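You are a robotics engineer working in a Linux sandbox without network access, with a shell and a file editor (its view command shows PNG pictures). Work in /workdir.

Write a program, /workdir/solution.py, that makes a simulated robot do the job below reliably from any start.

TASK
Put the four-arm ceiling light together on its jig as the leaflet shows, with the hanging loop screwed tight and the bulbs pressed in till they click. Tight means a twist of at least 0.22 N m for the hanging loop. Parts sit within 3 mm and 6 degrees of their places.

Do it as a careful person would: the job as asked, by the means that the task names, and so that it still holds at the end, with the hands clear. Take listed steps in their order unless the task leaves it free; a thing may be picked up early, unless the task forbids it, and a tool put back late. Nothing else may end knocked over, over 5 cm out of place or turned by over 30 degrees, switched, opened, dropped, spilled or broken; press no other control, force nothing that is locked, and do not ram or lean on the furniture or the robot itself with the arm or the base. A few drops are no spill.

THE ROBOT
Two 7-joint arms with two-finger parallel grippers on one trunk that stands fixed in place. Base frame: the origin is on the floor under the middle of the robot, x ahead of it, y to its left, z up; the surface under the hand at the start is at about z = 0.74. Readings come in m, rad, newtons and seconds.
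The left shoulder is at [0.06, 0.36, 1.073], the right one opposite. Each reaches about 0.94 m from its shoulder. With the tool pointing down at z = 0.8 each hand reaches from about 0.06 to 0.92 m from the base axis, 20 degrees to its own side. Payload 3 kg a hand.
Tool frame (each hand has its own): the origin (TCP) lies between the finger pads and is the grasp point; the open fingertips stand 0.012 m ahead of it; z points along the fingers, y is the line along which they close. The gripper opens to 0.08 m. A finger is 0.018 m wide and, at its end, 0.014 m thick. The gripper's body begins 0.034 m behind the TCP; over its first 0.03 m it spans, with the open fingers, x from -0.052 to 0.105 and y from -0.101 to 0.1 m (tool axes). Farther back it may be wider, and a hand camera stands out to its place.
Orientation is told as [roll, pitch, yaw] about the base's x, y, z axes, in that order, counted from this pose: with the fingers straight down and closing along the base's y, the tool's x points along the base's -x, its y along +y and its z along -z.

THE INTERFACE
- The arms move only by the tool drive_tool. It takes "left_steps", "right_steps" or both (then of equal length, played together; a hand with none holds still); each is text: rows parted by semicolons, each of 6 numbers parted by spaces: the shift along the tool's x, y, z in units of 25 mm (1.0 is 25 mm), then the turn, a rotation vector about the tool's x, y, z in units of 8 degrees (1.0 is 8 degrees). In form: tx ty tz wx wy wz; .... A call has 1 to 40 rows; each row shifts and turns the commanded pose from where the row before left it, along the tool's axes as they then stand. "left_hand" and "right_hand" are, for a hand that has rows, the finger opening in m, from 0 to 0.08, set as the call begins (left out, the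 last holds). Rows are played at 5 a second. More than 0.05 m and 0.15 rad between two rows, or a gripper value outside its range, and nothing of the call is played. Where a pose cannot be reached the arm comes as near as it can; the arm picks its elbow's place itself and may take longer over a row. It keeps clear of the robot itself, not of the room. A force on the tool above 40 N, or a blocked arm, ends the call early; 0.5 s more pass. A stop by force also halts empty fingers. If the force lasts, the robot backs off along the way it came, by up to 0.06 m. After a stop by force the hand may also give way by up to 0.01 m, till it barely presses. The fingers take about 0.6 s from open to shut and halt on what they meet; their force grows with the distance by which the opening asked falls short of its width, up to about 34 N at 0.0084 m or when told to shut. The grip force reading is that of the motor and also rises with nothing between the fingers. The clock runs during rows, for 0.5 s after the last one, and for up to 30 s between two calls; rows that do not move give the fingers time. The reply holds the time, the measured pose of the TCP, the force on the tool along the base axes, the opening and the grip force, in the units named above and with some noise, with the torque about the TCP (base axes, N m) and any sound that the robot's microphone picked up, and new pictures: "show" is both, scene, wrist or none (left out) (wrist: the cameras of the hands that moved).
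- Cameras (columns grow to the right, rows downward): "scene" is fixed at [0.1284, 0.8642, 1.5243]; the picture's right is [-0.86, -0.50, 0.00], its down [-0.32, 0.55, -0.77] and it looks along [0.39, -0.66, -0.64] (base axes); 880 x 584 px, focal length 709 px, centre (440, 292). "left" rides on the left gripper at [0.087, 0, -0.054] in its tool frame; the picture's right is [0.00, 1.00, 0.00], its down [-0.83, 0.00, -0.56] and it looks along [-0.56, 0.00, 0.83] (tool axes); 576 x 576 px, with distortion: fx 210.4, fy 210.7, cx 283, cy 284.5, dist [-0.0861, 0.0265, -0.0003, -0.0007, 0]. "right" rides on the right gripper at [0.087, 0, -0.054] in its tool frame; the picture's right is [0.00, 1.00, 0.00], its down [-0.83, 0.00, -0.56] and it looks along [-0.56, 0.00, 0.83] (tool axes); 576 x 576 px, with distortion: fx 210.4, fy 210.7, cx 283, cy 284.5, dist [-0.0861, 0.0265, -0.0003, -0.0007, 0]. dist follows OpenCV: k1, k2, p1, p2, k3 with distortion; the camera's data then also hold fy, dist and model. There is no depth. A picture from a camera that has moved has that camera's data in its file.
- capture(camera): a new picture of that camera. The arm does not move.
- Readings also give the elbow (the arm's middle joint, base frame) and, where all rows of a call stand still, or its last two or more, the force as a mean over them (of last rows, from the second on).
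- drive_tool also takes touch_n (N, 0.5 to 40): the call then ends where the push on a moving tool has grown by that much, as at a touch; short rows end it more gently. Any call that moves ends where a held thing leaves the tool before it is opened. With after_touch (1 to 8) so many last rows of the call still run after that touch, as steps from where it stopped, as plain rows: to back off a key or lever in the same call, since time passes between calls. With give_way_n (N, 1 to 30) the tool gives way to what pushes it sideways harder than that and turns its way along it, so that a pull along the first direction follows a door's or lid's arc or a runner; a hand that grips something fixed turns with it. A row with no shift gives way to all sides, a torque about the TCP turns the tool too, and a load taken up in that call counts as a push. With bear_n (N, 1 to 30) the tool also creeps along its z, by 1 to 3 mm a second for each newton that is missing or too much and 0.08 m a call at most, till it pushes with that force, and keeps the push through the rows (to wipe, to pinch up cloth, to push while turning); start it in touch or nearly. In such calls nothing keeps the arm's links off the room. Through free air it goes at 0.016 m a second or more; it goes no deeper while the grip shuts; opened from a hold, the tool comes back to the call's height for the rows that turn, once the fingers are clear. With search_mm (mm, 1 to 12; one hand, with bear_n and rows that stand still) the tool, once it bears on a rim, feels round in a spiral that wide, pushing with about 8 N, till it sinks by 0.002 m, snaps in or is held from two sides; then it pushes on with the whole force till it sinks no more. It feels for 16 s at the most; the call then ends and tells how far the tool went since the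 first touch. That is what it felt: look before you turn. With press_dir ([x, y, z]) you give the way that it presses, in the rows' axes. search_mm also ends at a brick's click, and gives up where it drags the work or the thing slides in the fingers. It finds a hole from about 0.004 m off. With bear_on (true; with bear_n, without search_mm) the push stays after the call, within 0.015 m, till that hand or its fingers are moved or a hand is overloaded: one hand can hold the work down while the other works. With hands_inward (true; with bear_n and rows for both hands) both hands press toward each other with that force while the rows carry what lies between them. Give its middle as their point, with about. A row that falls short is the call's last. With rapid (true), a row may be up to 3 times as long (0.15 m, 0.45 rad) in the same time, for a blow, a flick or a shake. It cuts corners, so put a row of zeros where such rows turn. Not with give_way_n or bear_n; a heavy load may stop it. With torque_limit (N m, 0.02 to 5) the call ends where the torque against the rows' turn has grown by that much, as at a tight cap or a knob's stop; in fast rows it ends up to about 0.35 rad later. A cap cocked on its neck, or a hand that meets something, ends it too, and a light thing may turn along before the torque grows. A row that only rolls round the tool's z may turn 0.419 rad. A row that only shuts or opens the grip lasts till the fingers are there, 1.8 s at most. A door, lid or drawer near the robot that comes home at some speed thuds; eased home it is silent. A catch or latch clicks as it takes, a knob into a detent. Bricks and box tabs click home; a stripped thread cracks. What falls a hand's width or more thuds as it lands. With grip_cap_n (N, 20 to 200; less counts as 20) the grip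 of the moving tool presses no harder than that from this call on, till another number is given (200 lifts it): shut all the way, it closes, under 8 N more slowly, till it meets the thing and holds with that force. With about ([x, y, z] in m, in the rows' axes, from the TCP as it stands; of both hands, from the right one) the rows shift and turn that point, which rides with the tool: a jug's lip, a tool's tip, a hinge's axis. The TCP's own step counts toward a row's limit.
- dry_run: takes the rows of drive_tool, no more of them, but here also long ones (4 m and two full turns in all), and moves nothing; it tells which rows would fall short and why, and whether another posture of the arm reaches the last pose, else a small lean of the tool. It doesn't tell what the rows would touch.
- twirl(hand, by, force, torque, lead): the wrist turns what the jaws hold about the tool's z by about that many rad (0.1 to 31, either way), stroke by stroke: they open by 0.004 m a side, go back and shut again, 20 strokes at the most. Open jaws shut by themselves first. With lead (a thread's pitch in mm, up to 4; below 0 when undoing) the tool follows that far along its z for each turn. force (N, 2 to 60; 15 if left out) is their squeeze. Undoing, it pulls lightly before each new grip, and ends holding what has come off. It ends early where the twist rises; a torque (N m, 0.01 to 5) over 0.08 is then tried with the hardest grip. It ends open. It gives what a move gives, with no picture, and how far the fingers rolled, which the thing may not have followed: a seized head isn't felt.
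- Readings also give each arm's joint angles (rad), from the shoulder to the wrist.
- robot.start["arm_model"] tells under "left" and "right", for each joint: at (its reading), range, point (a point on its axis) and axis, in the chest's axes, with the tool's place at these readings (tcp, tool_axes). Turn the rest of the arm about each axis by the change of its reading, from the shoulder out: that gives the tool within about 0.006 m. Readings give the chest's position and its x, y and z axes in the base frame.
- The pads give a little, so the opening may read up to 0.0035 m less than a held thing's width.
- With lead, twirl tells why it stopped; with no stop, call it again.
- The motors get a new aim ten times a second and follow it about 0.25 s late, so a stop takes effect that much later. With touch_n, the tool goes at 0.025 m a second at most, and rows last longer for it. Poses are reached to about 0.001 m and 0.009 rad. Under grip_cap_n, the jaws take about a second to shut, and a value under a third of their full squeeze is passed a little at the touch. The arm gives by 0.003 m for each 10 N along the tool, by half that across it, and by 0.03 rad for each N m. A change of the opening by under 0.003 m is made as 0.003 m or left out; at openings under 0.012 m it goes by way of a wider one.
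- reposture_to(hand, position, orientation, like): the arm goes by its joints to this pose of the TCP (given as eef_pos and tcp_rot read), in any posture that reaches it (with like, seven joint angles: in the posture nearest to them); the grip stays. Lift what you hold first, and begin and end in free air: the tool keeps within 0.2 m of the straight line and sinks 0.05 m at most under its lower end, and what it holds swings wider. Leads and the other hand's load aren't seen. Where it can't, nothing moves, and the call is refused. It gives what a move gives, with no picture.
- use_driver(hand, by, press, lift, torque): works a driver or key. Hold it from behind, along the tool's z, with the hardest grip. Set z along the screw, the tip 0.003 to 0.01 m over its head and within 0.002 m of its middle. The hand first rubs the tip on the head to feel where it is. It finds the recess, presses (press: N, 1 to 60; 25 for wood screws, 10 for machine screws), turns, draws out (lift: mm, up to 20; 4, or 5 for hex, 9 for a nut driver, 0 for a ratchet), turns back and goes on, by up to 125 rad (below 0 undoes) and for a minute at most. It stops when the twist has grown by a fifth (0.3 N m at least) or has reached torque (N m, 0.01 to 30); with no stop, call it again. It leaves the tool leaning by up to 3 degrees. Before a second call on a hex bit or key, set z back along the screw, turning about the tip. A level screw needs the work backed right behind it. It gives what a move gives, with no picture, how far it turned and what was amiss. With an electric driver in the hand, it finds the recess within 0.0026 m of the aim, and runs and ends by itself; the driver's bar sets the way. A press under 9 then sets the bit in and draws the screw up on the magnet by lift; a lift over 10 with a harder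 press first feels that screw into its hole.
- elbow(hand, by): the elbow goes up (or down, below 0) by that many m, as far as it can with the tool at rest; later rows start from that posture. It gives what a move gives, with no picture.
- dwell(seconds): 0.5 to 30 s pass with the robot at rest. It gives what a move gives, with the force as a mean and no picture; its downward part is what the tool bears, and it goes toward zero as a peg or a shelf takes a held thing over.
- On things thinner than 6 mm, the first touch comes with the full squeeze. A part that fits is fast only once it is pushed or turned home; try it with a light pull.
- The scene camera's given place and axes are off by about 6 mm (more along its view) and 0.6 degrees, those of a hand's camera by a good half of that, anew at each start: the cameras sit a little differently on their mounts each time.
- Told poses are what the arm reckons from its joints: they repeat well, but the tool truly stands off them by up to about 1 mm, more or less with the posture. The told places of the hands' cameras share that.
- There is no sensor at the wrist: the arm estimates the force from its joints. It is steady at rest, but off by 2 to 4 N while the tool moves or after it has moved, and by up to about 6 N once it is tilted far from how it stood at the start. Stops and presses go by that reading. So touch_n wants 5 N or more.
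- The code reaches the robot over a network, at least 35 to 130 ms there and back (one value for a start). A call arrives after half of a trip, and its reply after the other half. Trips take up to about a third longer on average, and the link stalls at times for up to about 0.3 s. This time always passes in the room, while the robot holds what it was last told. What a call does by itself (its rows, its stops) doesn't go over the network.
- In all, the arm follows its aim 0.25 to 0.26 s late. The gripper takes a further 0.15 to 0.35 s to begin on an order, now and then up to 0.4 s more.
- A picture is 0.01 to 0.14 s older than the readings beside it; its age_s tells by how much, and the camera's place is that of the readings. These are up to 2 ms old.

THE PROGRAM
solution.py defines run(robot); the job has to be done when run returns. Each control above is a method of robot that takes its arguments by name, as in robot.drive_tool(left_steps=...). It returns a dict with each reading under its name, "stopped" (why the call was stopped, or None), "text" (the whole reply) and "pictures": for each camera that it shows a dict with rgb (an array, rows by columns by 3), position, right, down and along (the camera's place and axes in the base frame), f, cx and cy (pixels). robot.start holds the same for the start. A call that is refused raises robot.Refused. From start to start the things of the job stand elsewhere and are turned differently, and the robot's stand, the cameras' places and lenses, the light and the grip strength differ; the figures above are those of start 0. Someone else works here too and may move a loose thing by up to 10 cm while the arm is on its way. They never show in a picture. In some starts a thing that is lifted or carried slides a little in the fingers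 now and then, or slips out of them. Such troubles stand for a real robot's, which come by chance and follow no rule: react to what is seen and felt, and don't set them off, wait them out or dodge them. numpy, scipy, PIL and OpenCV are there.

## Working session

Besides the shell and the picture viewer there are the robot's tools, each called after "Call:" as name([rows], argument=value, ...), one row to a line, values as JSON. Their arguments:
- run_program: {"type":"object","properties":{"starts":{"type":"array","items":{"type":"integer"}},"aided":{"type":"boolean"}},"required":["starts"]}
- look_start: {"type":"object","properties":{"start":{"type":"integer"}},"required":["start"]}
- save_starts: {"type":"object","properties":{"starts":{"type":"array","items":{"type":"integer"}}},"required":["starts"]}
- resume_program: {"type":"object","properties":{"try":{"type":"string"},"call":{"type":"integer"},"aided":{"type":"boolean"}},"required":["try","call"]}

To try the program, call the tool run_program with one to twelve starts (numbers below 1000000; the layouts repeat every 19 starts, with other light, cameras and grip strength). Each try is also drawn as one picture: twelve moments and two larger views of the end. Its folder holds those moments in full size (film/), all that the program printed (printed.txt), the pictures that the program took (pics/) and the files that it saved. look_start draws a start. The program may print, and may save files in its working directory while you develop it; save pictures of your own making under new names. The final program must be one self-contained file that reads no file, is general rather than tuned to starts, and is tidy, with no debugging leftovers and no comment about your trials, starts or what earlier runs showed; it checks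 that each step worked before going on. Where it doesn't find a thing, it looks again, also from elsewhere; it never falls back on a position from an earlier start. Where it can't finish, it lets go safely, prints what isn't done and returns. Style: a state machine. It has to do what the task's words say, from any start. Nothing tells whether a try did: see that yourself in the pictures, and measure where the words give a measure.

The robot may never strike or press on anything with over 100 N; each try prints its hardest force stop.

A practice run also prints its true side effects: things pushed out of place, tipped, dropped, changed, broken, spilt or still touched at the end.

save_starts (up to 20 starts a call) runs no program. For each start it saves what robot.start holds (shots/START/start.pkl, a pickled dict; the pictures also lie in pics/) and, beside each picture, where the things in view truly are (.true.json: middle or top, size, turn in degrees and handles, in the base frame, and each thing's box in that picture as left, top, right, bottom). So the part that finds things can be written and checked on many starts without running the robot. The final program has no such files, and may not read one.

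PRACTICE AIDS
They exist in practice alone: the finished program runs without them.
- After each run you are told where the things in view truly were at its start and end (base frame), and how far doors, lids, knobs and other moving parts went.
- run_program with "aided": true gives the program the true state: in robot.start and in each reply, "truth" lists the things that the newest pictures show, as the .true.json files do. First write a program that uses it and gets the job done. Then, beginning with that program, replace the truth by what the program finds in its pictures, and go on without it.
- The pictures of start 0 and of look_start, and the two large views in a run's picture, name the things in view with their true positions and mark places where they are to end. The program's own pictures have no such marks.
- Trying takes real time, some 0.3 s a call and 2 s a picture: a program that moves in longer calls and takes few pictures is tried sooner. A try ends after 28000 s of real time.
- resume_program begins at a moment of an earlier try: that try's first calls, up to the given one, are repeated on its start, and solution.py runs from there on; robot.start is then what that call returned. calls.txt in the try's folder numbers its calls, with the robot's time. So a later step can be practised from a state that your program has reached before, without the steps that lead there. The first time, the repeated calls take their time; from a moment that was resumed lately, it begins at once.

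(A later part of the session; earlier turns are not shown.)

```bash
cd /workdir; cat src/z_run.py
```

```text
# ------------------------------------------------------- the state machine

class State(enum.Enum):
    SURVEY = "look over the whole bench"
    SEARCH = "look round one spot for what has moved or fallen"
    CHOOSE = "plan the next move"
    APPROACH = "go over a part and measure it"
    GRASP = "take it"
    HAND_OVER = "pass a dish that lay upside down to the other hand"
    CARRY = "bring it over its goal"
    SET_DOWN = "put it on the bench"
    INSERT = "line it up and lower it onto its seat"
    PRESS = "press a bulb till it clicks"
    RELEASE = "let go and see that it sits"
    PUSH_HOME = "press a bulb that has not clicked yet with a fingertip"
    SCREW = "run the loop down its thread"
    TIGHTEN = "tighten it"
    INSPECT = "look the finished light over"
    FINISH = "clear the hands and report"
    DONE = "done"


# Poses of the left hand (x, y, z, yaw, pitch) from which the bench is looked over, and those of a second look.
SURVEYS = [[(0.45, 0.52, 1.04, 0, 0), (0.58, 0.68, 1.06, 0, 0), (0.70, 0.50, 1.03, -80, 0), (0.70, 0.32, 1.03, -160, 0),
            (0.66, 0.10, 1.03, 70, 0), (0.76, 0.32, 1.04, 0, -15), (0.50, 0.20, 0.98, 0, -30), (0.48, 0.14, 1.0, 0, 10)],
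           [(0.42, 0.62, 1.0, -30, 0), (0.62, 0.56, 1.03, -130, 0), (0.74, 0.42, 1.04, -40, 0), (0.72, 0.16, 1.03, -90, 0),
            (0.56, 0.24, 1.0, -170, 0), (0.62, 0.02, 1.03, 0, 0), (0.50, 0.30, 1.0, 80, 0), (0.40, 0.30, 1.0, 0, 0)]]
BENCH_LOW, BENCH_HIGH = np.array([0.21, -0.82]), np.array([1.0, 0.68])
ENTRY = {ARM: 24 * MM, COLUMN: 96 * MM, LOOP: 4.5 * MM, DISH: 46 * MM, TUBE: 42 * MM, BULB: 10.5 * MM}   # over the seat
RING_GRIP = 44.7 * MM   # the height of the tool over the loop's foot while it turns the ring
TIGHT = 0.44        # N m, with room for the error of the reading


def unseen_terrain():
    """What is kept clear of before the bench has been seen."""
    ahead = np.arange(MAP_LOW[0], MAP_HIGH[0] - CELL / 2, CELL)
    heights = np.interp(ahead, [0.58, 0.64, 0.82, 0.88], [0.16, 0.25, 0.25, 0.28])
    return Terrain(np.repeat(heights[:, None], round((MAP_HIGH[1] - MAP_LOW[1]) / CELL), 1), [])


class Job:
    """Each state is a method that returns the next state."""

    def __init__(self, robot):
        self.robot = robot
        self.hands = [Hand(robot, side) for side in SIDES]
        self.bench = None
        self.calibrated = set()
        self.move = None        # the move under way
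        self.hold = None        # the pose of the held part in the tool frame
        self.spot = None        # where to search
        self.searched = []      # the spots that have been searched since the last move
        self.screwer = None
        self.idle_twist = 0.0
        self.counts = collections.Counter()

    def run(self, state=State.SURVEY):
        while state is not State.DONE:
            self.counts[state] += 1
            try:
                state = getattr(self, state.name.lower())()
            except self.robot.Refused as refusal:
                print(f"Not done: the robot refused a call in the step '{state.value}': {refusal}")
                state = State.DONE if state is State.FINISH else State.FINISH

    # ---- moving

    def terrain(self):
        if self.bench is None:
            return unseen_terrain()
        return self.bench.terrain() if self.hold is None else self.bench.terrain(self.move.thing)

    def follow_route(self, hand, end, opening=None):
        near = finger_points(round(max(opening or 0, hand.width), 3))
        laden = self.hold is not None and hand is self.move.hand
        if laden:
            near = np.vstack([near, apply(self.hold, self.move.thing.shape.points[::2])])
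        terrain = self.terrain()
        path = route(hand.chain, hand.aim, end, terrain, near)
        if path is not None and laden:
            return hand.drive(lowered(hand.chain, path, terrain, near), stride=0.022)
        return path is not None and hand.drive(path, opening=opening)

    def park(self, hand):
        if not hand.parked:
            self.follow_route(hand, hand.parking)
            hand.straighten()

    def travel(self, hand, end, opening=None):
        """Takes a hand to a pose by a safe route, while the other one waits aside."""
        for other in self.hands:
            if other is not hand or hand.twisted and self.hold is None:
                self.park(other)
        return self.follow_route(hand, end, opening)

    def views_from(self, hand, tools):
        return [hand.look() for tool in tools if self.travel(hand, tool, 0.08)]

    def still_holds(self):
        hand = self.move.hand
        if hand.stopped and "left the tool" in hand.stopped:
            hand.drive([], rest=4)
        return hand.width > 0.8 * MM

    def dropped(self):
        """Sets off the search for a part that has left the fingers."""
        hand, thing = self.move.hand, self.move.thing
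        self.spot, self.hold = apply(hand.tool @ self.hold, thing.shape.middle), None
        print(f"The {NAMES[thing.shape]} slipped out of the fingers.")
        self.bench.forget(thing)
        hand.rise(0.04)
        return State.SEARCH

    def abandoned(self):
        """Gives up a way of taking a part, before it is lifted."""
        self.move.hand.failures.append(self.move.tool)
        return State.CHOOSE

    def put_back(self):
        """Gives up a move with the part in the fingers: it returns to where it lay."""
        self.move.hand.failures.append(self.move.tool)
        self.move.goal, self.move.seat = self.move.thing.place, None
        return State.CARRY

    # ---- looking

    def survey(self):
        seen = {hand: [] for hand in self.hands}
        for poses in SURVEYS:
            for hand in sorted(self.hands, key=lambda hand: hand.parked):
                seen[hand] += self.views_from(hand, [hand.mirrored(*spot) for spot in poses])
                if hand not in self.calibrated and (mount := calibrate(seen[hand])) is not None:
                    hand.mount = mount
                    self.calibrated.add(hand)
            views = sum(seen.values(), [])
            if self.bench is None:
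                jigs, _ = find(views, {JIG: 1}, BENCH_LOW, BENCH_HIGH)
                if not jigs:
                    continue
                self.bench = Bench(*jigs)
            self.bench.update(views, BENCH_LOW, BENCH_HIGH)
            self.bench.clutter, self.bench.bare = map_clutter(views, self.bench.things)
            self.spot = self.bench.next_hint(self.searched)
            if len(self.calibrated) == 2 and (self.spot is not None or not self.bench.missing_parts()):
                break
        if self.bench is None:
            return State.FINISH
        return State.CHOOSE if self.spot is None else State.SEARCH

    def search(self):
        views = []
        for count, reach in ((3, 0.17), (6, 0.3)):
            hand, tools = viewpoints(self.hands, self.spot, self.terrain(), count)
            views += self.views_from(hand, [tool for tool in tools if all(np.abs(tool - v.tool).max() > 0.02 for v in views)])
            low, high = np.maximum(self.spot[:2] - reach, BENCH_LOW), np.minimum(self.spot[:2] + reach, BENCH_HIGH)
            self.bench.update(views, low, high)
            if not self.bench.missing_parts():
                return State.CHOOSE
        self.searched.append(self.spot)
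        self.spot = self.bench.next_hint(self.searched)
        if self.spot is not None and len(self.searched) % 3:
            return State.SEARCH
        return State.SURVEY if len(self.searched) < 7 and self.counts[State.SURVEY] < 8 else State.CHOOSE

    def choose(self):
        seats = self.bench.open_seats()
        if not self.bench.loop_seat.fast and (not seats or ORDER.index(seats[0].shape) > ORDER.index(LOOP)):
            return State.SCREW if self.counts[State.SCREW] < 7 else State.FINISH
        if any(self.counts[seat] < 3 for seat in self.bench.unclicked()):
            return State.PUSH_HOME
        if not seats:
            return State.INSPECT if self.counts[State.INSPECT] < 2 else State.FINISH
        if self.counts[State.CHOOSE] > 120:
            return State.FINISH
        self.move = self.bench.clearing_move(self.hands) or self.bench.fitting_move(self.hands)
        if self.move.thing is None:
            self.counts["no move"] += 1
            return State.SURVEY if self.counts["no move"] < 2 else State.FINISH
        self.searched, self.bench.hints = [], []
        return State.APPROACH

    # ---- taking a part

    def approach(self):
        move = self.move
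        hand, thing, planned = move.hand, move.thing, move.thing.place
        if not self.travel(hand, move.grip.backed_off(move.tool, HOVER), move.grip.opening):
            self.park(hand)
            return self.abandoned()
        view = hand.look()
        near = [other for other in self.bench.loose() if other is not thing and apart(other.middle, thing.middle) < 0.1]
        support = self.bench.support(thing, [view], thing.rest.ways(planned, 3 * MM))
        if support is None or support < SHOWN or self.bench.recheck([view], near):
            self.spot = thing.middle
            hand.failures += [move.tool] * (support is None or support < SHOWN)
            return State.SEARCH
        swung = np.linalg.norm(turn_vector((inverse(planned) @ thing.place)[:3, :3]))
        if apart(thing.middle, apply(planned, thing.shape.middle)) > 5 * MM or swung > 12 * DEG:
            return State.CHOOSE
        move.tool = move.grip.follow(move.tool, planned, thing.place)
        return State.GRASP

    def grasp(self):
        move = self.move
        hand, grip = move.hand, move.grip
        hand.drive([grip.backed_off(move.tool, HOVER - 0.012)], stride=0.012)
        reached = hand.lower(move.tool) < 3 * MM
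        if reached:
            hand.grip(0)
        exact = not (grip.aside or grip.skew or isinstance(grip, Pinch))
        if not reached or hand.width < 1.5 * MM or exact and abs(hand.width - grip.width + MM) > 3 * MM:
            hand.grip(grip.opening)
            hand.drive([grip.backed_off(move.tool, HOVER)], stride=0.012)
            return self.abandoned()
        self.hold = inverse(hand.tool) @ move.thing.place
        if exact:
            self.hold[1, 3] -= apply(self.hold, grip.point)[1]
        hand.rise(0.035 if move.thing.place[2, 3] < BENCH + 0.03 else 0.06, rest=1)
        if not self.still_holds():
            return self.dropped()
        return State.HAND_OVER if move.taker else State.CARRY

    def hand_over(self):
        move = self.move
        giver, taker = move.hand, move.taker
        waiting = {hand: hand.mirrored(0.5, 0.2, 1.1, 90) for hand in self.hands}
        facing = {hand: hand.mirrored(0.5, 0.1, 1.1, 90, 90) @ pose(rotation=turn(Z * 45 * DEG)) for hand in self.hands}
        met = self.travel(giver, waiting[giver]) and self.follow_route(taker, waiting[taker], 0.08)
        met = met and giver.drive([facing[giver], shifted(facing[giver], -Y * 0.1 * giver.outward)], stride=0.022)
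        if met:
            self.hold[1, 3] -= apply(self.hold, DISH.middle)[1]
            self.measure_hold(giver.look())
            dish = giver.tool @ self.hold
            rotation = turn(turn_onto(facing[taker][:3, 2], -dish[:3, 2])) @ facing[taker][:3, :3]
            tool = pose(apply(dish, inverse(HANDED_OVER)[:3, 3]), rotation)
            met = taker.drive([facing[taker], tool @ pose(-Z * 0.04)]) and taker.drive([tool], stride=0.004, rest=1, touch_n=7)
        if met:
            taker.grip(0)
            met = abs(taker.width - 56.4 * MM) < 4 * MM
        if met:
            giver.grip(0.08)
            self.move, self.hold = Move(0, move.thing, taker, STANDING_GRIPS[DISH][0], tool, move.goal), HANDED_OVER.copy()
            move.thing.rest, move.thing.place = UPRIGHT[DISH], move.goal
        else:
            taker.grip(0.08)
        for hand in (giver, taker) if met else (taker, giver):
            if hand.tool[2, 2] > -0.9:
                hand.drive([hand.aim @ pose(-Z * 0.06), waiting[hand]], stride=0.022)
        if not self.still_holds():
            return self.dropped()
        return State.CARRY if met else self.put_back()

    def carry(self):
        move = self.move
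        above = ENTRY[move.thing.shape] + 0.018 if move.seat else 0.03
        end = shifted(move.goal @ inverse(self.hold), Z * above)
        arrived = self.travel(move.hand, end)
        if not arrived and self.still_holds():
            arrived = self.travel(move.hand, end)
        if not self.still_holds():
            return self.dropped()
        if arrived:
            return State.INSERT if move.seat else State.SET_DOWN
        if move.goal is not move.thing.place:
            return self.put_back()
        move.goal = move.hand.tool @ self.hold
        move.goal[2, 3] -= apply(move.goal, move.thing.shape.points)[:, 2].min() - BENCH
        return State.SET_DOWN

    def measure_hold(self, view):
        """Measures how the part sits in the fingers.  Tells whether the view shows it there."""
        shape = self.move.thing.shape
        for off in (1, 4):
            ways = shifts(X * off * MM, Y * 0.4 * MM, Z * off * MM) + turns(np.zeros(3), Y * off * 2.5 * DEG, X * 0.6 * DEG)
            ways += turns(self.hold[:3, 3], self.hold[:3, 2] * off * 1.5 * DEG) if shape in (ARM, LOOP) else []
            hold, support = measure(shape, self.hold, [view], ways, carried=True)
            if support > SHOWN:
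                self.hold = hold
                return True
        return False

    def tool_for(self, goal):
        """The pose of the tool that puts the held part upright at a goal."""
        if self.move.thing.shape is ARM:
            return goal @ inverse(self.hold)
        tool = self.move.hand.tool
        part = tool @ self.hold
        return shifted(turned_about(tool, turn_onto(part[:3, 2], Z), part[:3, 3]), goal[:3, 3] - part[:3, 3])

    # ---- putting it down

    def set_down(self):
        move = self.move
        hand, thing = move.hand, move.thing
        tool, view = move.goal @ inverse(self.hold), hand.look()
        if stands(move.goal) and not move.grip.aside and self.measure_hold(view):
            tool = self.tool_for(move.goal)
        hand.drive([pose(np.r_[tool[:2, 3], hand.aim[2, 3]], tool[:3, :3])], stride=0.012)
        hand.lower(shifted(tool, -Z * 4 * MM), touch=5)
        if not self.still_holds():
            return self.dropped()
        place = hand.tool @ self.hold
        hand.grip(min(hand.width + 16 * MM, 0.08))
        self.hold = None
        hand.drive([move.grip.backed_off(hand.aim, HOVER)], stride=0.012)
        thing.rest, thing.place = resting(thing.shape, place)
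        thing.set_aside += 1
        support = self.bench.support(thing, [hand.look()], thing.rest.ways(thing.place, 5 * MM))
        self.spot = thing.middle
        return State.CHOOSE if support is not None and support > SHOWN else State.SEARCH

    def measure_seat(self, seat, views, others):
        """Where the views show a seat to be, by the jig or the part under it; or None."""
        base = seat.under.part if seat.under else self.bench.jig
        nominal = seat.under.place if seat.under else base.place
        ways = shifts(X * MM, Y * MM, Z * 0.3 * MM) + turns(self.bench.jig.middle, Z * 0.4 * DEG)
        others = others + around([thing for thing in self.bench.things if thing not in (base, seat.part, self.move.thing)],
                                 seat.place[:3, 3])
        place, support = measure(base.shape, nominal, views, ways, others)
        return place @ inverse(nominal) @ seat.place if support > SHOWN else None

    def line_up(self):
        """Brings the held part just over its entry.  Returns the pose of the tool with the part on its seat."""
        move = self.move
        hand, shape, tool = move.hand, move.thing.shape, None
        for above in (7 * MM, 4 * MM, 4 * MM):
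            view = hand.look()
            if not self.still_holds() or not self.measure_hold(view):
                return None
            goal = self.measure_seat(move.seat, [view], [(shape, view.tool @ self.hold)])
            move.goal = move.goal if goal is None else pose(goal[:3, 3], (goal if shape is ARM else move.goal)[:3, :3])
            before, tool = tool, self.tool_for(move.goal)
            over = shifted(tool, Z * (ENTRY[shape] + above))
            if apart(over[:3, 3], hand.tool[:3, 3]) > 2 * MM or over[2, 3] > hand.tool[2, 3]:
                hand.drive([pose(np.r_[over[:2, 3], max(over[2, 3], hand.aim[2, 3])], over[:3, :3])], stride=0.006)
            hand.lower(over)
            if before is not None and np.linalg.norm((tool - before)[:3, 3]) < 1.5 * MM:
                break
        return tool

    def insert(self):
        move = self.move
        hand, shape = move.hand, move.thing.shape
        seated, hand.heard_click = 2.5 * MM, False
        for _ in range(3):
            tool = self.line_up()
            if tool is None:
                break
            bottom = shifted(tool, -Z * 4 * MM)
            gap = hand.lower(bottom) - 4 * MM
            if gap > max(ENTRY[shape] - 5 * MM, seated) and self.still_holds():
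                hand.drive([], rest=2, bear_n=8, search_mm=4, press_dir=(-Z @ hand.tool[:3, :3]).tolist())
                hand.aim = hand.tool
                bottom = pose(np.r_[hand.tool[:2, 3], bottom[2, 3]], bottom[:3, :3])
            if gap > seated and self.still_holds():
                gap = hand.lower(bottom, touch=10) - 4 * MM
            if not self.still_holds():
                return State.RELEASE
            if gap < max(ENTRY[shape] - 10 * MM, seated):
                return State.PRESS if shape is BULB else State.RELEASE
            hand.rise(ENTRY[shape] + 0.012 - gap)
        return self.put_back() if self.still_holds() else self.dropped()

    def push_for_click(self, hand, seat):
        """Pushes down in short steps till a click is heard or the force is all that a bulb can need."""
        for _ in range(10):
            if hand.heard_click or hand.force[2] > 31:
                break
            if not hand.drive([shifted(hand.aim, -Z * 2 * MM)], stride=0.002, rest=2):
                break
        hand.drive([hand.tool], stride=0.004)
        seat.fast = hand.heard_click

    def press(self):
        self.push_for_click(self.move.hand, self.move.seat)
        return State.RELEASE

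    def release(self):
        move = self.move
        hand, thing, seat = move.hand, move.thing, move.seat
        place, self.hold = hand.tool @ self.hold, None
        hand.grip(move.grip.opening)
        hand.rise(0.045)
        view = hand.look()
        goal = self.measure_seat(seat, [view], [(thing.shape, seat.place)])
        if self.bench.sits(thing, seat, seat.turned_like(move.goal if goal is None else goal, place), [view]):
            return State.CHOOSE
        print(f"The {NAMES[thing.shape]} is not seen on its seat.")
        self.spot = thing.middle
        self.bench.forget(thing)
        return State.SEARCH

    def push_home(self):
        seat = min(self.bench.unclicked(), key=lambda seat: self.counts[seat])
        self.counts[seat] += 1
        hand, tool = plan_pushing(self.hands, apply(seat.part.place, Z * BULB_TIP), self.bench.terrain(seat.part))
        if not self.travel(hand, shifted(tool, Z * 0.03), 0):
            return State.CHOOSE
        hand.heard_click = False
        if abs(hand.lower(shifted(tool, -Z * 5 * MM)) - 5 * MM) < 4 * MM:
            self.push_for_click(hand, seat)
        hand.rise(0.05)
        return State.CHOOSE

    # ---- the hanging loop

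    def screw(self):
        loop = self.bench.loop_seat.part
        ring = np.r_[self.bench.jig.place[:2, 3], loop.place[2, 3] + RING_GRIP]
        lowest = BENCH + HUB_TOP + COLUMN_TOP + RING_GRIP
        hand, last = plan_screwing(self.hands, ring, self.bench.terrain(loop))
        self.screwer = hand

        def over_ring():
            ahead = (heading(loop.place[:3, 0]) - last) % math.pi
            return ahead, pose(np.r_[loop.place[:2, 3], ring[2]], tool_rotation(last + ahead))

        if not self.travel(hand, shifted(over_ring()[1], Z * 0.05), 0.046):
            return State.CHOOSE
        ways = shifts(X * MM, Y * MM, Z * MM) + turns(loop.place[:3, 3], Z * 8 * DEG)
        self.bench.support(loop, [hand.look()], ways)
        ahead, tool = over_ring()
        hand.spin(wrap(yaw_of(hand.aim) - last - math.pi / 2) + math.pi / 2 - ahead, 0.3)
        hand.drive([shifted(tool, Z * 0.03)], stride=0.012)
        hand.lower(tool)
        for _ in range(22):
            self.idle_twist = hand.torque[2]
            hand.grip(0)
            if not 2.5 * MM < hand.width < 8 * MM:
                break
            if not self.stroke(hand, ahead):
                return State.TIGHTEN
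            hand.grip(0.046)
            hand.spin(-math.pi, 0.4, rest=1)
            hand.settle()
            tool = shifted(tool, -Z * min(PITCH * ahead / (2 * math.pi), tool[2, 3] - lowest))
            ahead = math.pi
            hand.drive([pose(tool[:3, 3], tool_rotation(last + ahead))], stride=0.004)
        hand.grip(0.046)
        hand.rise(0.05)
        return State.CHOOSE

    def stroke(self, hand, angle):
        """Turns the loop on by an angle.  Tells whether it still runs freely."""
        for _ in range(3):
            before = yaw_of(hand.tool)
            if hand.spin(angle, 0.2, torque_limit=0.28):
                return True
            angle -= abs(wrap(yaw_of(hand.tool) - before))
        return False

    def tighten(self):
        hand, seat = self.screwer, self.bench.loop_seat
        loop, home = seat.part, seat.place[2, 3] - THREAD
        for _ in range(14):
            hand.spin(0.05, 0.02, rest=3)
            twist = hand.torque[2]
            if twist - self.idle_twist > TIGHT or hand.width > 9 * MM or hand.stopped:
                break
        loop.place = pose(np.r_[loop.place[:2, 3], home], turn(Z * yaw_of(hand.tool)))
        hand.drive([], rest=4, opening=0.046)
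        twist -= hand.torque[2]
        hand.rise(0.045)
        ways = shifts(X * 0.5 * MM, Y * 0.5 * MM, Z * 3 * MM) + turns(loop.place[:3, 3], Z * 8 * DEG)
        self.bench.support(loop, [hand.look()], ways)
        if twist > 0.32 and loop.place[2, 3] - home < 2.5 * MM:
            seat.offset, seat.fast = shifted(seat.offset, -Z * THREAD), True
        return State.CHOOSE

    # ---- the end

    def inspect(self):
        jig = self.bench.jig
        hand, tools = viewpoints(self.hands, jig.middle, self.terrain(), 5)
        views = self.views_from(hand, tools)
        self.bench.support(jig, views, jig.rest.ways(jig.place, MM))
        for seat in self.bench.seats:
            if not self.bench.sits(seat.part, seat, seat.turned_like(seat.place, seat.part.place), views):
                print(f"A {NAMES[seat.shape]} is not seen in its place.")
                self.spot = seat.part.middle
                self.bench.forget(seat.part)
        return State.SEARCH if self.bench.open_seats() else State.FINISH

    def finish(self):
        if self.hold is not None:
            hand = self.move.hand
            hand.lower(pose(np.r_[hand.aim[:2, 3], BENCH + 0.012], hand.aim[:3, :3]), touch=5)
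            hand.grip(self.move.grip.opening)
            self.hold = None
            hand.rise(HOVER)
        for hand in self.hands:
            self.park(hand)
        for hand in self.hands:
            self.follow_route(hand, hand.mirrored(0.45, 0.25, 1.15))
        if self.bench is None:
            print("Not done: the jig was not found, so nothing was put together.")
            return State.DONE
        undone = [f"{count} x {NAMES[shape]} not fitted"
                  for shape, count in collections.Counter(seat.shape for seat in self.bench.open_seats()).items()]
        undone += ["the hanging loop is not tight"] * (not self.bench.loop_seat.fast)
        undone += ["a bulb was not heard to click"] * len(self.bench.unclicked())
        print("Not done: " + "; ".join(undone) + "." if undone else "The light is put together.")
        return State.DONE


def run(robot):
    cv2.setNumThreads(1)
    Job(robot).run()
```

```bash
cd /workdir; cat src/j_bench.py src/g_hand.py
```

```text
# --------------------------------------------------------------- the bench

NAMES = {ARM: "arm", COLUMN: "column", LOOP: "hanging loop", DISH: "dish", TUBE: "candle tube", BULB: "bulb"}
ORDER = list(NAMES)
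WANTED = {JIG: 1, RACK: 1, SLEEVE: 1, ARM: 4, COLUMN: 1, LOOP: 1, DISH: 4, TUBE: 4, BULB: 4}
EASY = 3.0      # a move of this cost is made without looking for a better way
SHOWN = 0.33    # the share of its outline by which a thing is seen to be where it was
HARD = 6.0      # over this cost, neighbours are moved to make room


class Seat:
    """The place of one part on the light.  It rests on the part of another seat, or on the jig."""

    def __init__(self, jig, shape, offset, under=None):
        self.jig, self.shape, self.offset, self.under = jig, shape, offset, under
        self.part = None
        self.fast = False   # whether its bulb has clicked, or its loop is tight

    @property
    def place(self):
        return self.jig.place @ self.offset

    def turned_like(self, place, other):
        """A place of this seat with the heading of another pose, where the seat leaves that free."""
        return place if self.shape is ARM else pose(place[:3, 3], turn(Z * heading(other[:3, 0])))


class Bench:
    """All that is known of the bench: fixtures, loose parts and the light so far."""

    def __init__(self, jig):
        self.jig, self.things = jig, [jig]
        self.clutter = self.bare = None
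        self.hints = []             # matches for missing parts that want a closer look
        self.open_to_the_end = []   # parts that the light will not shut in
        arms = [Seat(self.jig, ARM, pose(level(a) * SOCKET_RADIUS + Z * POST_TOP, turn(Z * a))) for a in QUARTERS]
        column = Seat(self.jig, COLUMN, pose(Z * HUB_TOP))
        self.loop_seat = Seat(self.jig, LOOP, pose(Z * (HUB_TOP + COLUMN_TOP + THREAD)), column)
        self.seats = [*arms, column, self.loop_seat]
        for shape, height in ((DISH, CUP_TOP), (TUBE, DISH_FLOOR), (BULB, BULB_FOOT)):
            self.seats += [Seat(self.jig, shape, arm.offset @ pose(Z * height), arm) for arm in arms]

    def loose(self, *shapes):
        fitted = [seat.part for seat in self.seats]
        return [thing for thing in self.things if thing.shape in (shapes or ORDER) and thing not in fitted]

    def open_seats(self, *shapes):
        return [seat for seat in self.seats if seat.part is None and seat.shape in (shapes or ORDER)]

    def unclicked(self):
        return [seat for seat in self.seats if seat.shape is BULB and seat.part and not seat.fast]

    def missing(self):
        counts = {shape: count - sum(thing.shape is shape for thing in self.things) for shape, count in WANTED.items()}
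        return {shape: count for shape, count in counts.items() if count > 0}

    def missing_parts(self):
        return [shape for shape in self.missing() if shape in ORDER]

    def forget(self, thing):
        self.things.remove(thing)
        for seat in self.seats:
            seat.part = None if seat.part is thing else seat.part

    def support(self, thing, views, ways):
        """Fits a thing to the views, which moves it only if they show it.  None if it is out of their sight."""
        others = around([other for other in self.things if other is not thing], thing.middle)
        in_sight = Outline(thing.shape, thing.place, views, others).levers
        if len(in_sight) < 25:
            return None
        place, support = measure(thing.shape, thing.place, views, ways, others)
        if support > SHOWN:
            thing.place = place
        return support

    def recheck(self, views, things):
        """Forgets those of the things that are no longer where the views should show them, and returns them."""
        gone = []
        for thing in things:
            near = best_views(views, thing.middle, 3)
            support = self.support(thing, near, thing.rest.ways(thing.place, 2 * MM))
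            if support is not None and support < SHOWN:
                gone.append(thing)
        for thing in gone:
            self.forget(thing)
        return gone

    def sits(self, thing, seat, place, views):
        """Whether the views show a part at its place on a seat.  If so, the seat is taken."""
        ways = shifts(X * 0.6 * MM, Y * 0.6 * MM, Z * 2 * MM) + turns(place[:3, 3], X * DEG, Y * DEG)
        ways += turns(place[:3, 3], Z * (8 if thing.shape is LOOP else 0.5) * DEG)
        thing.rest, thing.place = UPRIGHT[thing.shape], place
        support = self.support(thing, views, ways)
        if support is None or support < SHOWN or np.linalg.norm((thing.place - place)[:3, 3]) > 3 * MM:
            return False
        seat.part = thing
        return True

    def update(self, views, low, high):
        """Brings what is known between two corners of the bench up to date.

        A fitted part that is not seen keeps its seat unless it turns up elsewhere."""
        fitted = {seat: seat.part for seat in self.seats if seat.part}
        self.recheck(views, [thing for thing in self.things[1:] if np.all((low < thing.middle[:2]) & (thing.middle[:2] < high))])
        found, hints = find(views, self.missing(), low, high, self.things)
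        self.things += found
        for shape in self.missing_parts():
            while shape in self.missing() and (thing := find_tumbled(views, shape, low, high, self.things)):
                if not thing.sure:
                    hints.append(thing)
                    break
                self.things.append(thing)
                found.append(thing)
        for thing in found:
            self.adopt(thing, views)
        for seat, part in fitted.items():
            if seat.part is None and seat.shape in self.missing():
                seat.part = part
                self.things.append(part)
        self.hints = sorted(hints + self.hints, key=lambda hint: -hint.score)

    def next_hint(self, searched):
        """Where the likeliest match for a missing part lies that has not been searched yet, or None."""
        spots = [hint.middle for hint in self.hints if hint.shape in self.missing_parts()]
        return next((spot for spot in spots if all(apart(spot, other) > 0.06 for other in searched)), None)

    def adopt(self, thing, views):
        """Takes a newly found thing off the map of clutter, and gives it the seat that it sits on, if any."""
        if self.clutter is not None:
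            footprint = np.zeros(self.clutter.shape, np.uint8)
            footprint.reshape(-1)[cells_of(apply(thing.place, thing.shape.points))] = 1
            self.clutter = np.where(cv2.dilate(footprint, disc(6)) > 0, 0, self.clutter)
        for seat in self.open_seats(thing.shape):
            rest, place = thing.rest, thing.place
            if stands(place) and np.linalg.norm((place - seat.place)[:3, 3]) < 0.012:
                if not self.sits(thing, seat, seat.turned_like(seat.place, place), best_views(views, thing.middle, 3)):
                    thing.rest, thing.place = rest, place

    def terrain(self, *without):
        return Terrain(self.clutter, [thing for thing in self.things if thing not in without])

    def terrain_in_turn(self, thing, *without):
        """The terrain round a part once the light has grown up to its step."""
        steps = ORDER[:ORDER.index(thing.shape) + (WANTED[thing.shape] > 1)]
        grown = self.open_seats(*steps) if steps else []
        return Terrain(self.clutter, [t for t in self.things if t is not thing and t not in without] + grown)

    def aside(self, hands, thing, away_from=None):
        bare = self.bare
        if away_from is not None:
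            row, column = np.unravel_index(cells_of(away_from.middle), bare.shape)
            bare = cv2.circle(np.uint8(bare), (int(column), int(row)), round(0.15 / CELL), 0, -1) > 0
        return plan_aside(hands, thing, self.open_seats(thing.shape), self.terrain(thing), self.terrain_in_turn(thing), bare)

    def freeing_move(self, hands, thing, cost):
        """A move that sets aside a neighbour which makes a part hard or impossible to take, or None."""
        near = sorted((other for other in self.loose() if other is not thing and other.set_aside < 2),
                      key=lambda other: np.linalg.norm(other.middle - thing.middle))
        near = [other for other in near if np.linalg.norm(other.middle - thing.middle) < 0.19]
        for gone in [[other] for other in near] + [near] * (len(near) > 1):
            freed = cheapest(takes(hands, thing, self.terrain(thing, *gone))).cost
            if freed + EASY < cost:
                move = cheapest(self.aside(hands, other, thing) for other in gone)
                if freed + move.cost + 1 < cost:
                    return move
        return None

    def aside_or_freeing(self, hands, thing):
        move = self.aside(hands, thing)
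        return (self.freeing_move(hands, thing, move.cost) if move.cost > HARD else None) or move

    def clearing_move(self, hands):
        """A move that takes a part out of the way before the light shuts it in, or None."""
        for thing in self.loose():
            if apart(thing.middle, self.jig.middle) > 0.3 or thing in self.open_to_the_end:
                continue
            gone = self.loose(*ORDER[:ORDER.index(thing.shape)]) if thing.shape is not ARM else []
            later = cheapest(takes(hands, thing, self.terrain_in_turn(thing, *gone))).cost
            if later > EASY:
                move = self.aside_or_freeing(hands, thing)
                if move.cost < later:
                    return move
            self.open_to_the_end.append(thing)
        return None

    def fitting_move(self, hands):
        """The best move for the step that the light has come to: it fits a part or helps to."""
        shape = self.open_seats()[0].shape
        seats, parts = self.open_seats(shape), self.loose(shape)
        direct = Move()
        for thing in parts:
            direct = cheapest([direct, plan_fitting(hands, thing, seats, self.terrain(thing))])
            if direct.cost < EASY / 2:
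                break
        if direct.cost < EASY:
            return direct
        relay = cheapest(self.helping_move(hands, thing) for thing in parts if thing.set_aside < 4)
        return direct if direct.cost < relay.cost + 2 else relay

    def helping_move(self, hands, thing):
        if thing.shape is DISH and flipped(thing.place):
            move = plan_turning_over(hands, thing, self.terrain(thing), self.bare)
            if move.thing:
                return move
        return self.aside_or_freeing(hands, thing)


# ------------------------------------------------------------------- hands

class Chain:
    """The kinematics of one arm, for many postures at once."""

    def __init__(self, model, chest):
        self.rest, self.limits = np.array(model["at"]), np.array(model["range"])
        self.points, self.axes = np.array(model["point"]) + chest, unit(np.array(model["axis"]))
        self.mirror = -np.sign(self.axes[0, 2])
        self.tool = pose(model["tcp"] + chest, Rotation.from_matrix(np.transpose(model["tool_axes"])).as_matrix())

    def forward(self, angles):
        """Tool poses, and the points and axes of the joints."""
        frames = np.tile(np.eye(4), (len(angles), 1, 1))
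        points, axes = [], []
        for point, axis, by in zip(self.points, self.axes, (angles - self.rest).T):
            points.append(frames[:, :3, :3] @ point + frames[:, :3, 3])
            axes.append(frames[:, :3, :3] @ axis)
            joint = np.tile(np.eye(4), (len(angles), 1, 1))
            joint[:, :3, :3] = Rotation.from_rotvec(by[:, None] * axis).as_matrix()
            joint[:, :3, 3] = point - joint[:, :3, :3] @ point
            frames = frames @ joint
        return frames @ self.tool, np.stack(points, 1), np.stack(axes, 1)

    def solve(self, tools):
        """Postures with the elbow up for tool poses, and how far each stays from the joints' limits."""
        tools = np.reshape(tools, (-1, 4, 4))
        wrists = tools[:, :3, 3] - 0.2 * tools[:, :3, 2] - self.points[0]
        angles = np.tile([0.0, 0.4, 0.0, 2.0, 0.0, 0.9, 0.0], (len(tools), 1))
        angles[:, 0] = -self.mirror * np.arctan2(wrists[:, 1], wrists[:, 0])
        angles[:, 6] = angles[:, 0] + self.mirror * np.arctan2(-tools[:, 0, 1], tools[:, 1, 1])
        for _ in range(22):
            reached, points, axes = self.forward(angles)
            turning = Rotation.from_matrix(tools[:, :3, :3] @ reached[:, :3, :3].transpose(0, 2, 1)).as_rotvec()
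            error = np.c_[tools[:, :3, 3] - reached[:, :3, 3], 0.3 * turning]
            slopes = np.concatenate([np.cross(axes, reached[:, None, :3, 3] - points), 0.3 * axes], 2)
            slopes[:, 2] = 0
            step = np.linalg.solve(slopes @ slopes.transpose(0, 2, 1) + 2e-4 * np.eye(7), slopes @ error[..., None])
            angles += np.clip(step[..., 0], -0.4, 0.4)
            angles[:, :6] = np.clip(angles[:, :6], *self.limits[:6].T)
        middle = self.limits[6].mean()
        angles[:, 6] = middle + wrap(angles[:, 6] - middle)
        leeway = np.minimum(angles - self.limits[:, 0], self.limits[:, 1] - angles)
        leeway[:, [3, 5]] = np.minimum(leeway[:, [3, 5]], angles[:, [3, 5]] - [0.5, 0.1])    # straight elbow, wrist
        return angles, np.where(np.linalg.norm(error, axis=1) < MM, leeway.min(1), -1.0)


def between(start, end, share):
    swing = turn_vector(end[:3, :3] @ start[:3, :3].T)
    return pose(start[:3, 3] + share * (end[:3, 3] - start[:3, 3]), turn(share * swing) @ start[:3, :3])


def stepped(path, stride, swing):
    """The poses along a path, no farther apart than stride and swing."""
    poses = [path[0]]
    for start, end in zip(path, path[1:]):
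        change = inverse(start) @ end
        count = max(np.linalg.norm(change[:3, 3]) / stride, np.linalg.norm(turn_vector(change[:3, :3])) / swing)
        count = max(1, math.ceil(count - 1e-6))
        poses += [between(start, end, (k + 1) / count) for k in range(count)]
    return poses


def nearest_on(poses, tool):
    """The pose of a path that lies nearest to the tool."""
    fine = stepped(poses, 0.2 * MM, 1.0)
    return min(fine, key=lambda each: np.linalg.norm((each - tool)[:3, 3]))


def rows_of(poses):
    changes = [inverse(start) @ end for start, end in zip(poses, poses[1:])]
    rows = [np.r_[c[:3, 3] / (25 * MM), turn_vector(c[:3, :3]) / (8 * DEG)] for c in changes]
    return "; ".join(" ".join(f"{value:.5f}" for value in row) for row in rows)


class Hand:
    """One arm with its gripper and camera."""

    def __init__(self, robot, side):
        self.robot, self.side = robot, side
        self.chain = Chain(robot.start["arm_model"][side], np.array(robot.start["chest position"]))
        self.mount = np.eye(4)
        self.heard_click = False
        self.failures = []      # poses at which it tried in vain to take something
        self.outward = 1 if side == "left" else -1
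        self.parking = self.mirrored(0.30, 0.60, 1.15)
        self.read(robot.start)
        self.aim = self.tool

    def mirrored(self, x, y, z, yaw=0, pitch=0):
        """A pose that is told for the left hand (in degrees), for this hand."""
        return pose([x, y * self.outward, z], tool_rotation(yaw * DEG * self.outward, pitch * DEG))

    @property
    def parked(self):
        return apart(self.tool[:3, 3], self.parking[:3, 3]) < 0.03

    @property
    def twisted(self):
        """Whether the shoulder has swung over, which soon brings its joints to their ends."""
        return abs(self.angles[2]) > 1.7

    def read(self, reply):
        def reading(name):
            return np.array(reply[f"{self.side}_{name}"], float)

        roll, pitch, yaw = reading("tcp_rot")
        self.tool = pose(reading("eef_pos"), tool_rotation(yaw, pitch, roll))
        self.angles, self.width = reading("joint angles"), float(reading("width"))
        self.force = reading("mean force" if f"{self.side}_mean force" in reply else "wrist_force")
        self.torque = reading("torque")
        self.reply = reply
        self.heard_click = self.heard_click or "heard: snap" in reply["text"]
        self.stopped = reply["stopped"] or ("out of reach" if "hand out of reach" in reply["text"] else "")
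        return reply

    def drive(self, path, stride=0.04, swing=0.13, opening=None, rest=0, **options):
        """Moves through the poses, then rests for some rows.  Tells whether it got to the end."""
        poses = stepped([self.aim, *path], stride, swing)
        poses += poses[-1:] * rest
        if opening is not None:
            options[f"{self.side}_hand"] = float(np.clip(opening, 0, 0.08))
        for first in range(0, len(poses) - 1, 40):
            self.read(self.robot.drive_tool(**{f"{self.side}_steps": rows_of(poses[first:first + 41])}, **options))
            if self.stopped:
                self.aim = nearest_on(poses, self.tool) if "on the row's line" in self.stopped else self.tool
                return False
        self.aim = poses[-1]
        return True

    def rise(self, by, **options):
        return self.drive([shifted(self.aim, Z * by)], stride=0.012, **options)

    def lower(self, tool, touch=7):
        """Goes slowly to a pose, or till it touches something.  Tells how far above the pose it is."""
        near = between(tool, self.aim, min(8 * MM / max(np.linalg.norm((tool - self.aim)[:3, 3]), MM), 1))
        self.drive(stepped([near, tool], 1.6 * MM, 0.13), stride=0.004, rest=1, touch_n=touch)
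        return self.tool[2, 3] - tool[2, 3]

    def grip(self, opening):
        self.drive([], rest=1, opening=opening)

    def spin(self, angle, swing, **options):
        """Turns about the tool's own axis."""
        return self.drive([self.aim @ pose(rotation=turn(Z * angle * k / 3)) for k in (1, 2, 3)], swing=swing, **options)

    def straighten(self):
        """Takes up the usual posture, if the arm has left it.  The hand must be in free air."""
        (angles,), (leeway,) = self.chain.solve([self.tool])
        if leeway > 0 and np.abs(angles - self.angles).max() > 0.6:
            try:
                self.read(self.robot.reposture_to(hand=self.side, position=self.tool[:3, 3].tolist(), like=angles.tolist(),
                                                  orientation=list(self.reply[f"{self.side}_tcp_rot"])))
            except self.robot.Refused:
                return
            self.aim = self.tool

    def settle(self):
        """Corrects the reckoned aim by where the tool has come to rest in free air."""
        self.aim = pose(self.tool[:3, 3], between(self.aim, self.tool, 0.4)[:3, :3])

    def look(self):
        self.drive([], rest=2, show="wrist")
        self.settle()
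        return View(self.reply["pictures"][self.side], self.tool, self.width, self.mount)
```

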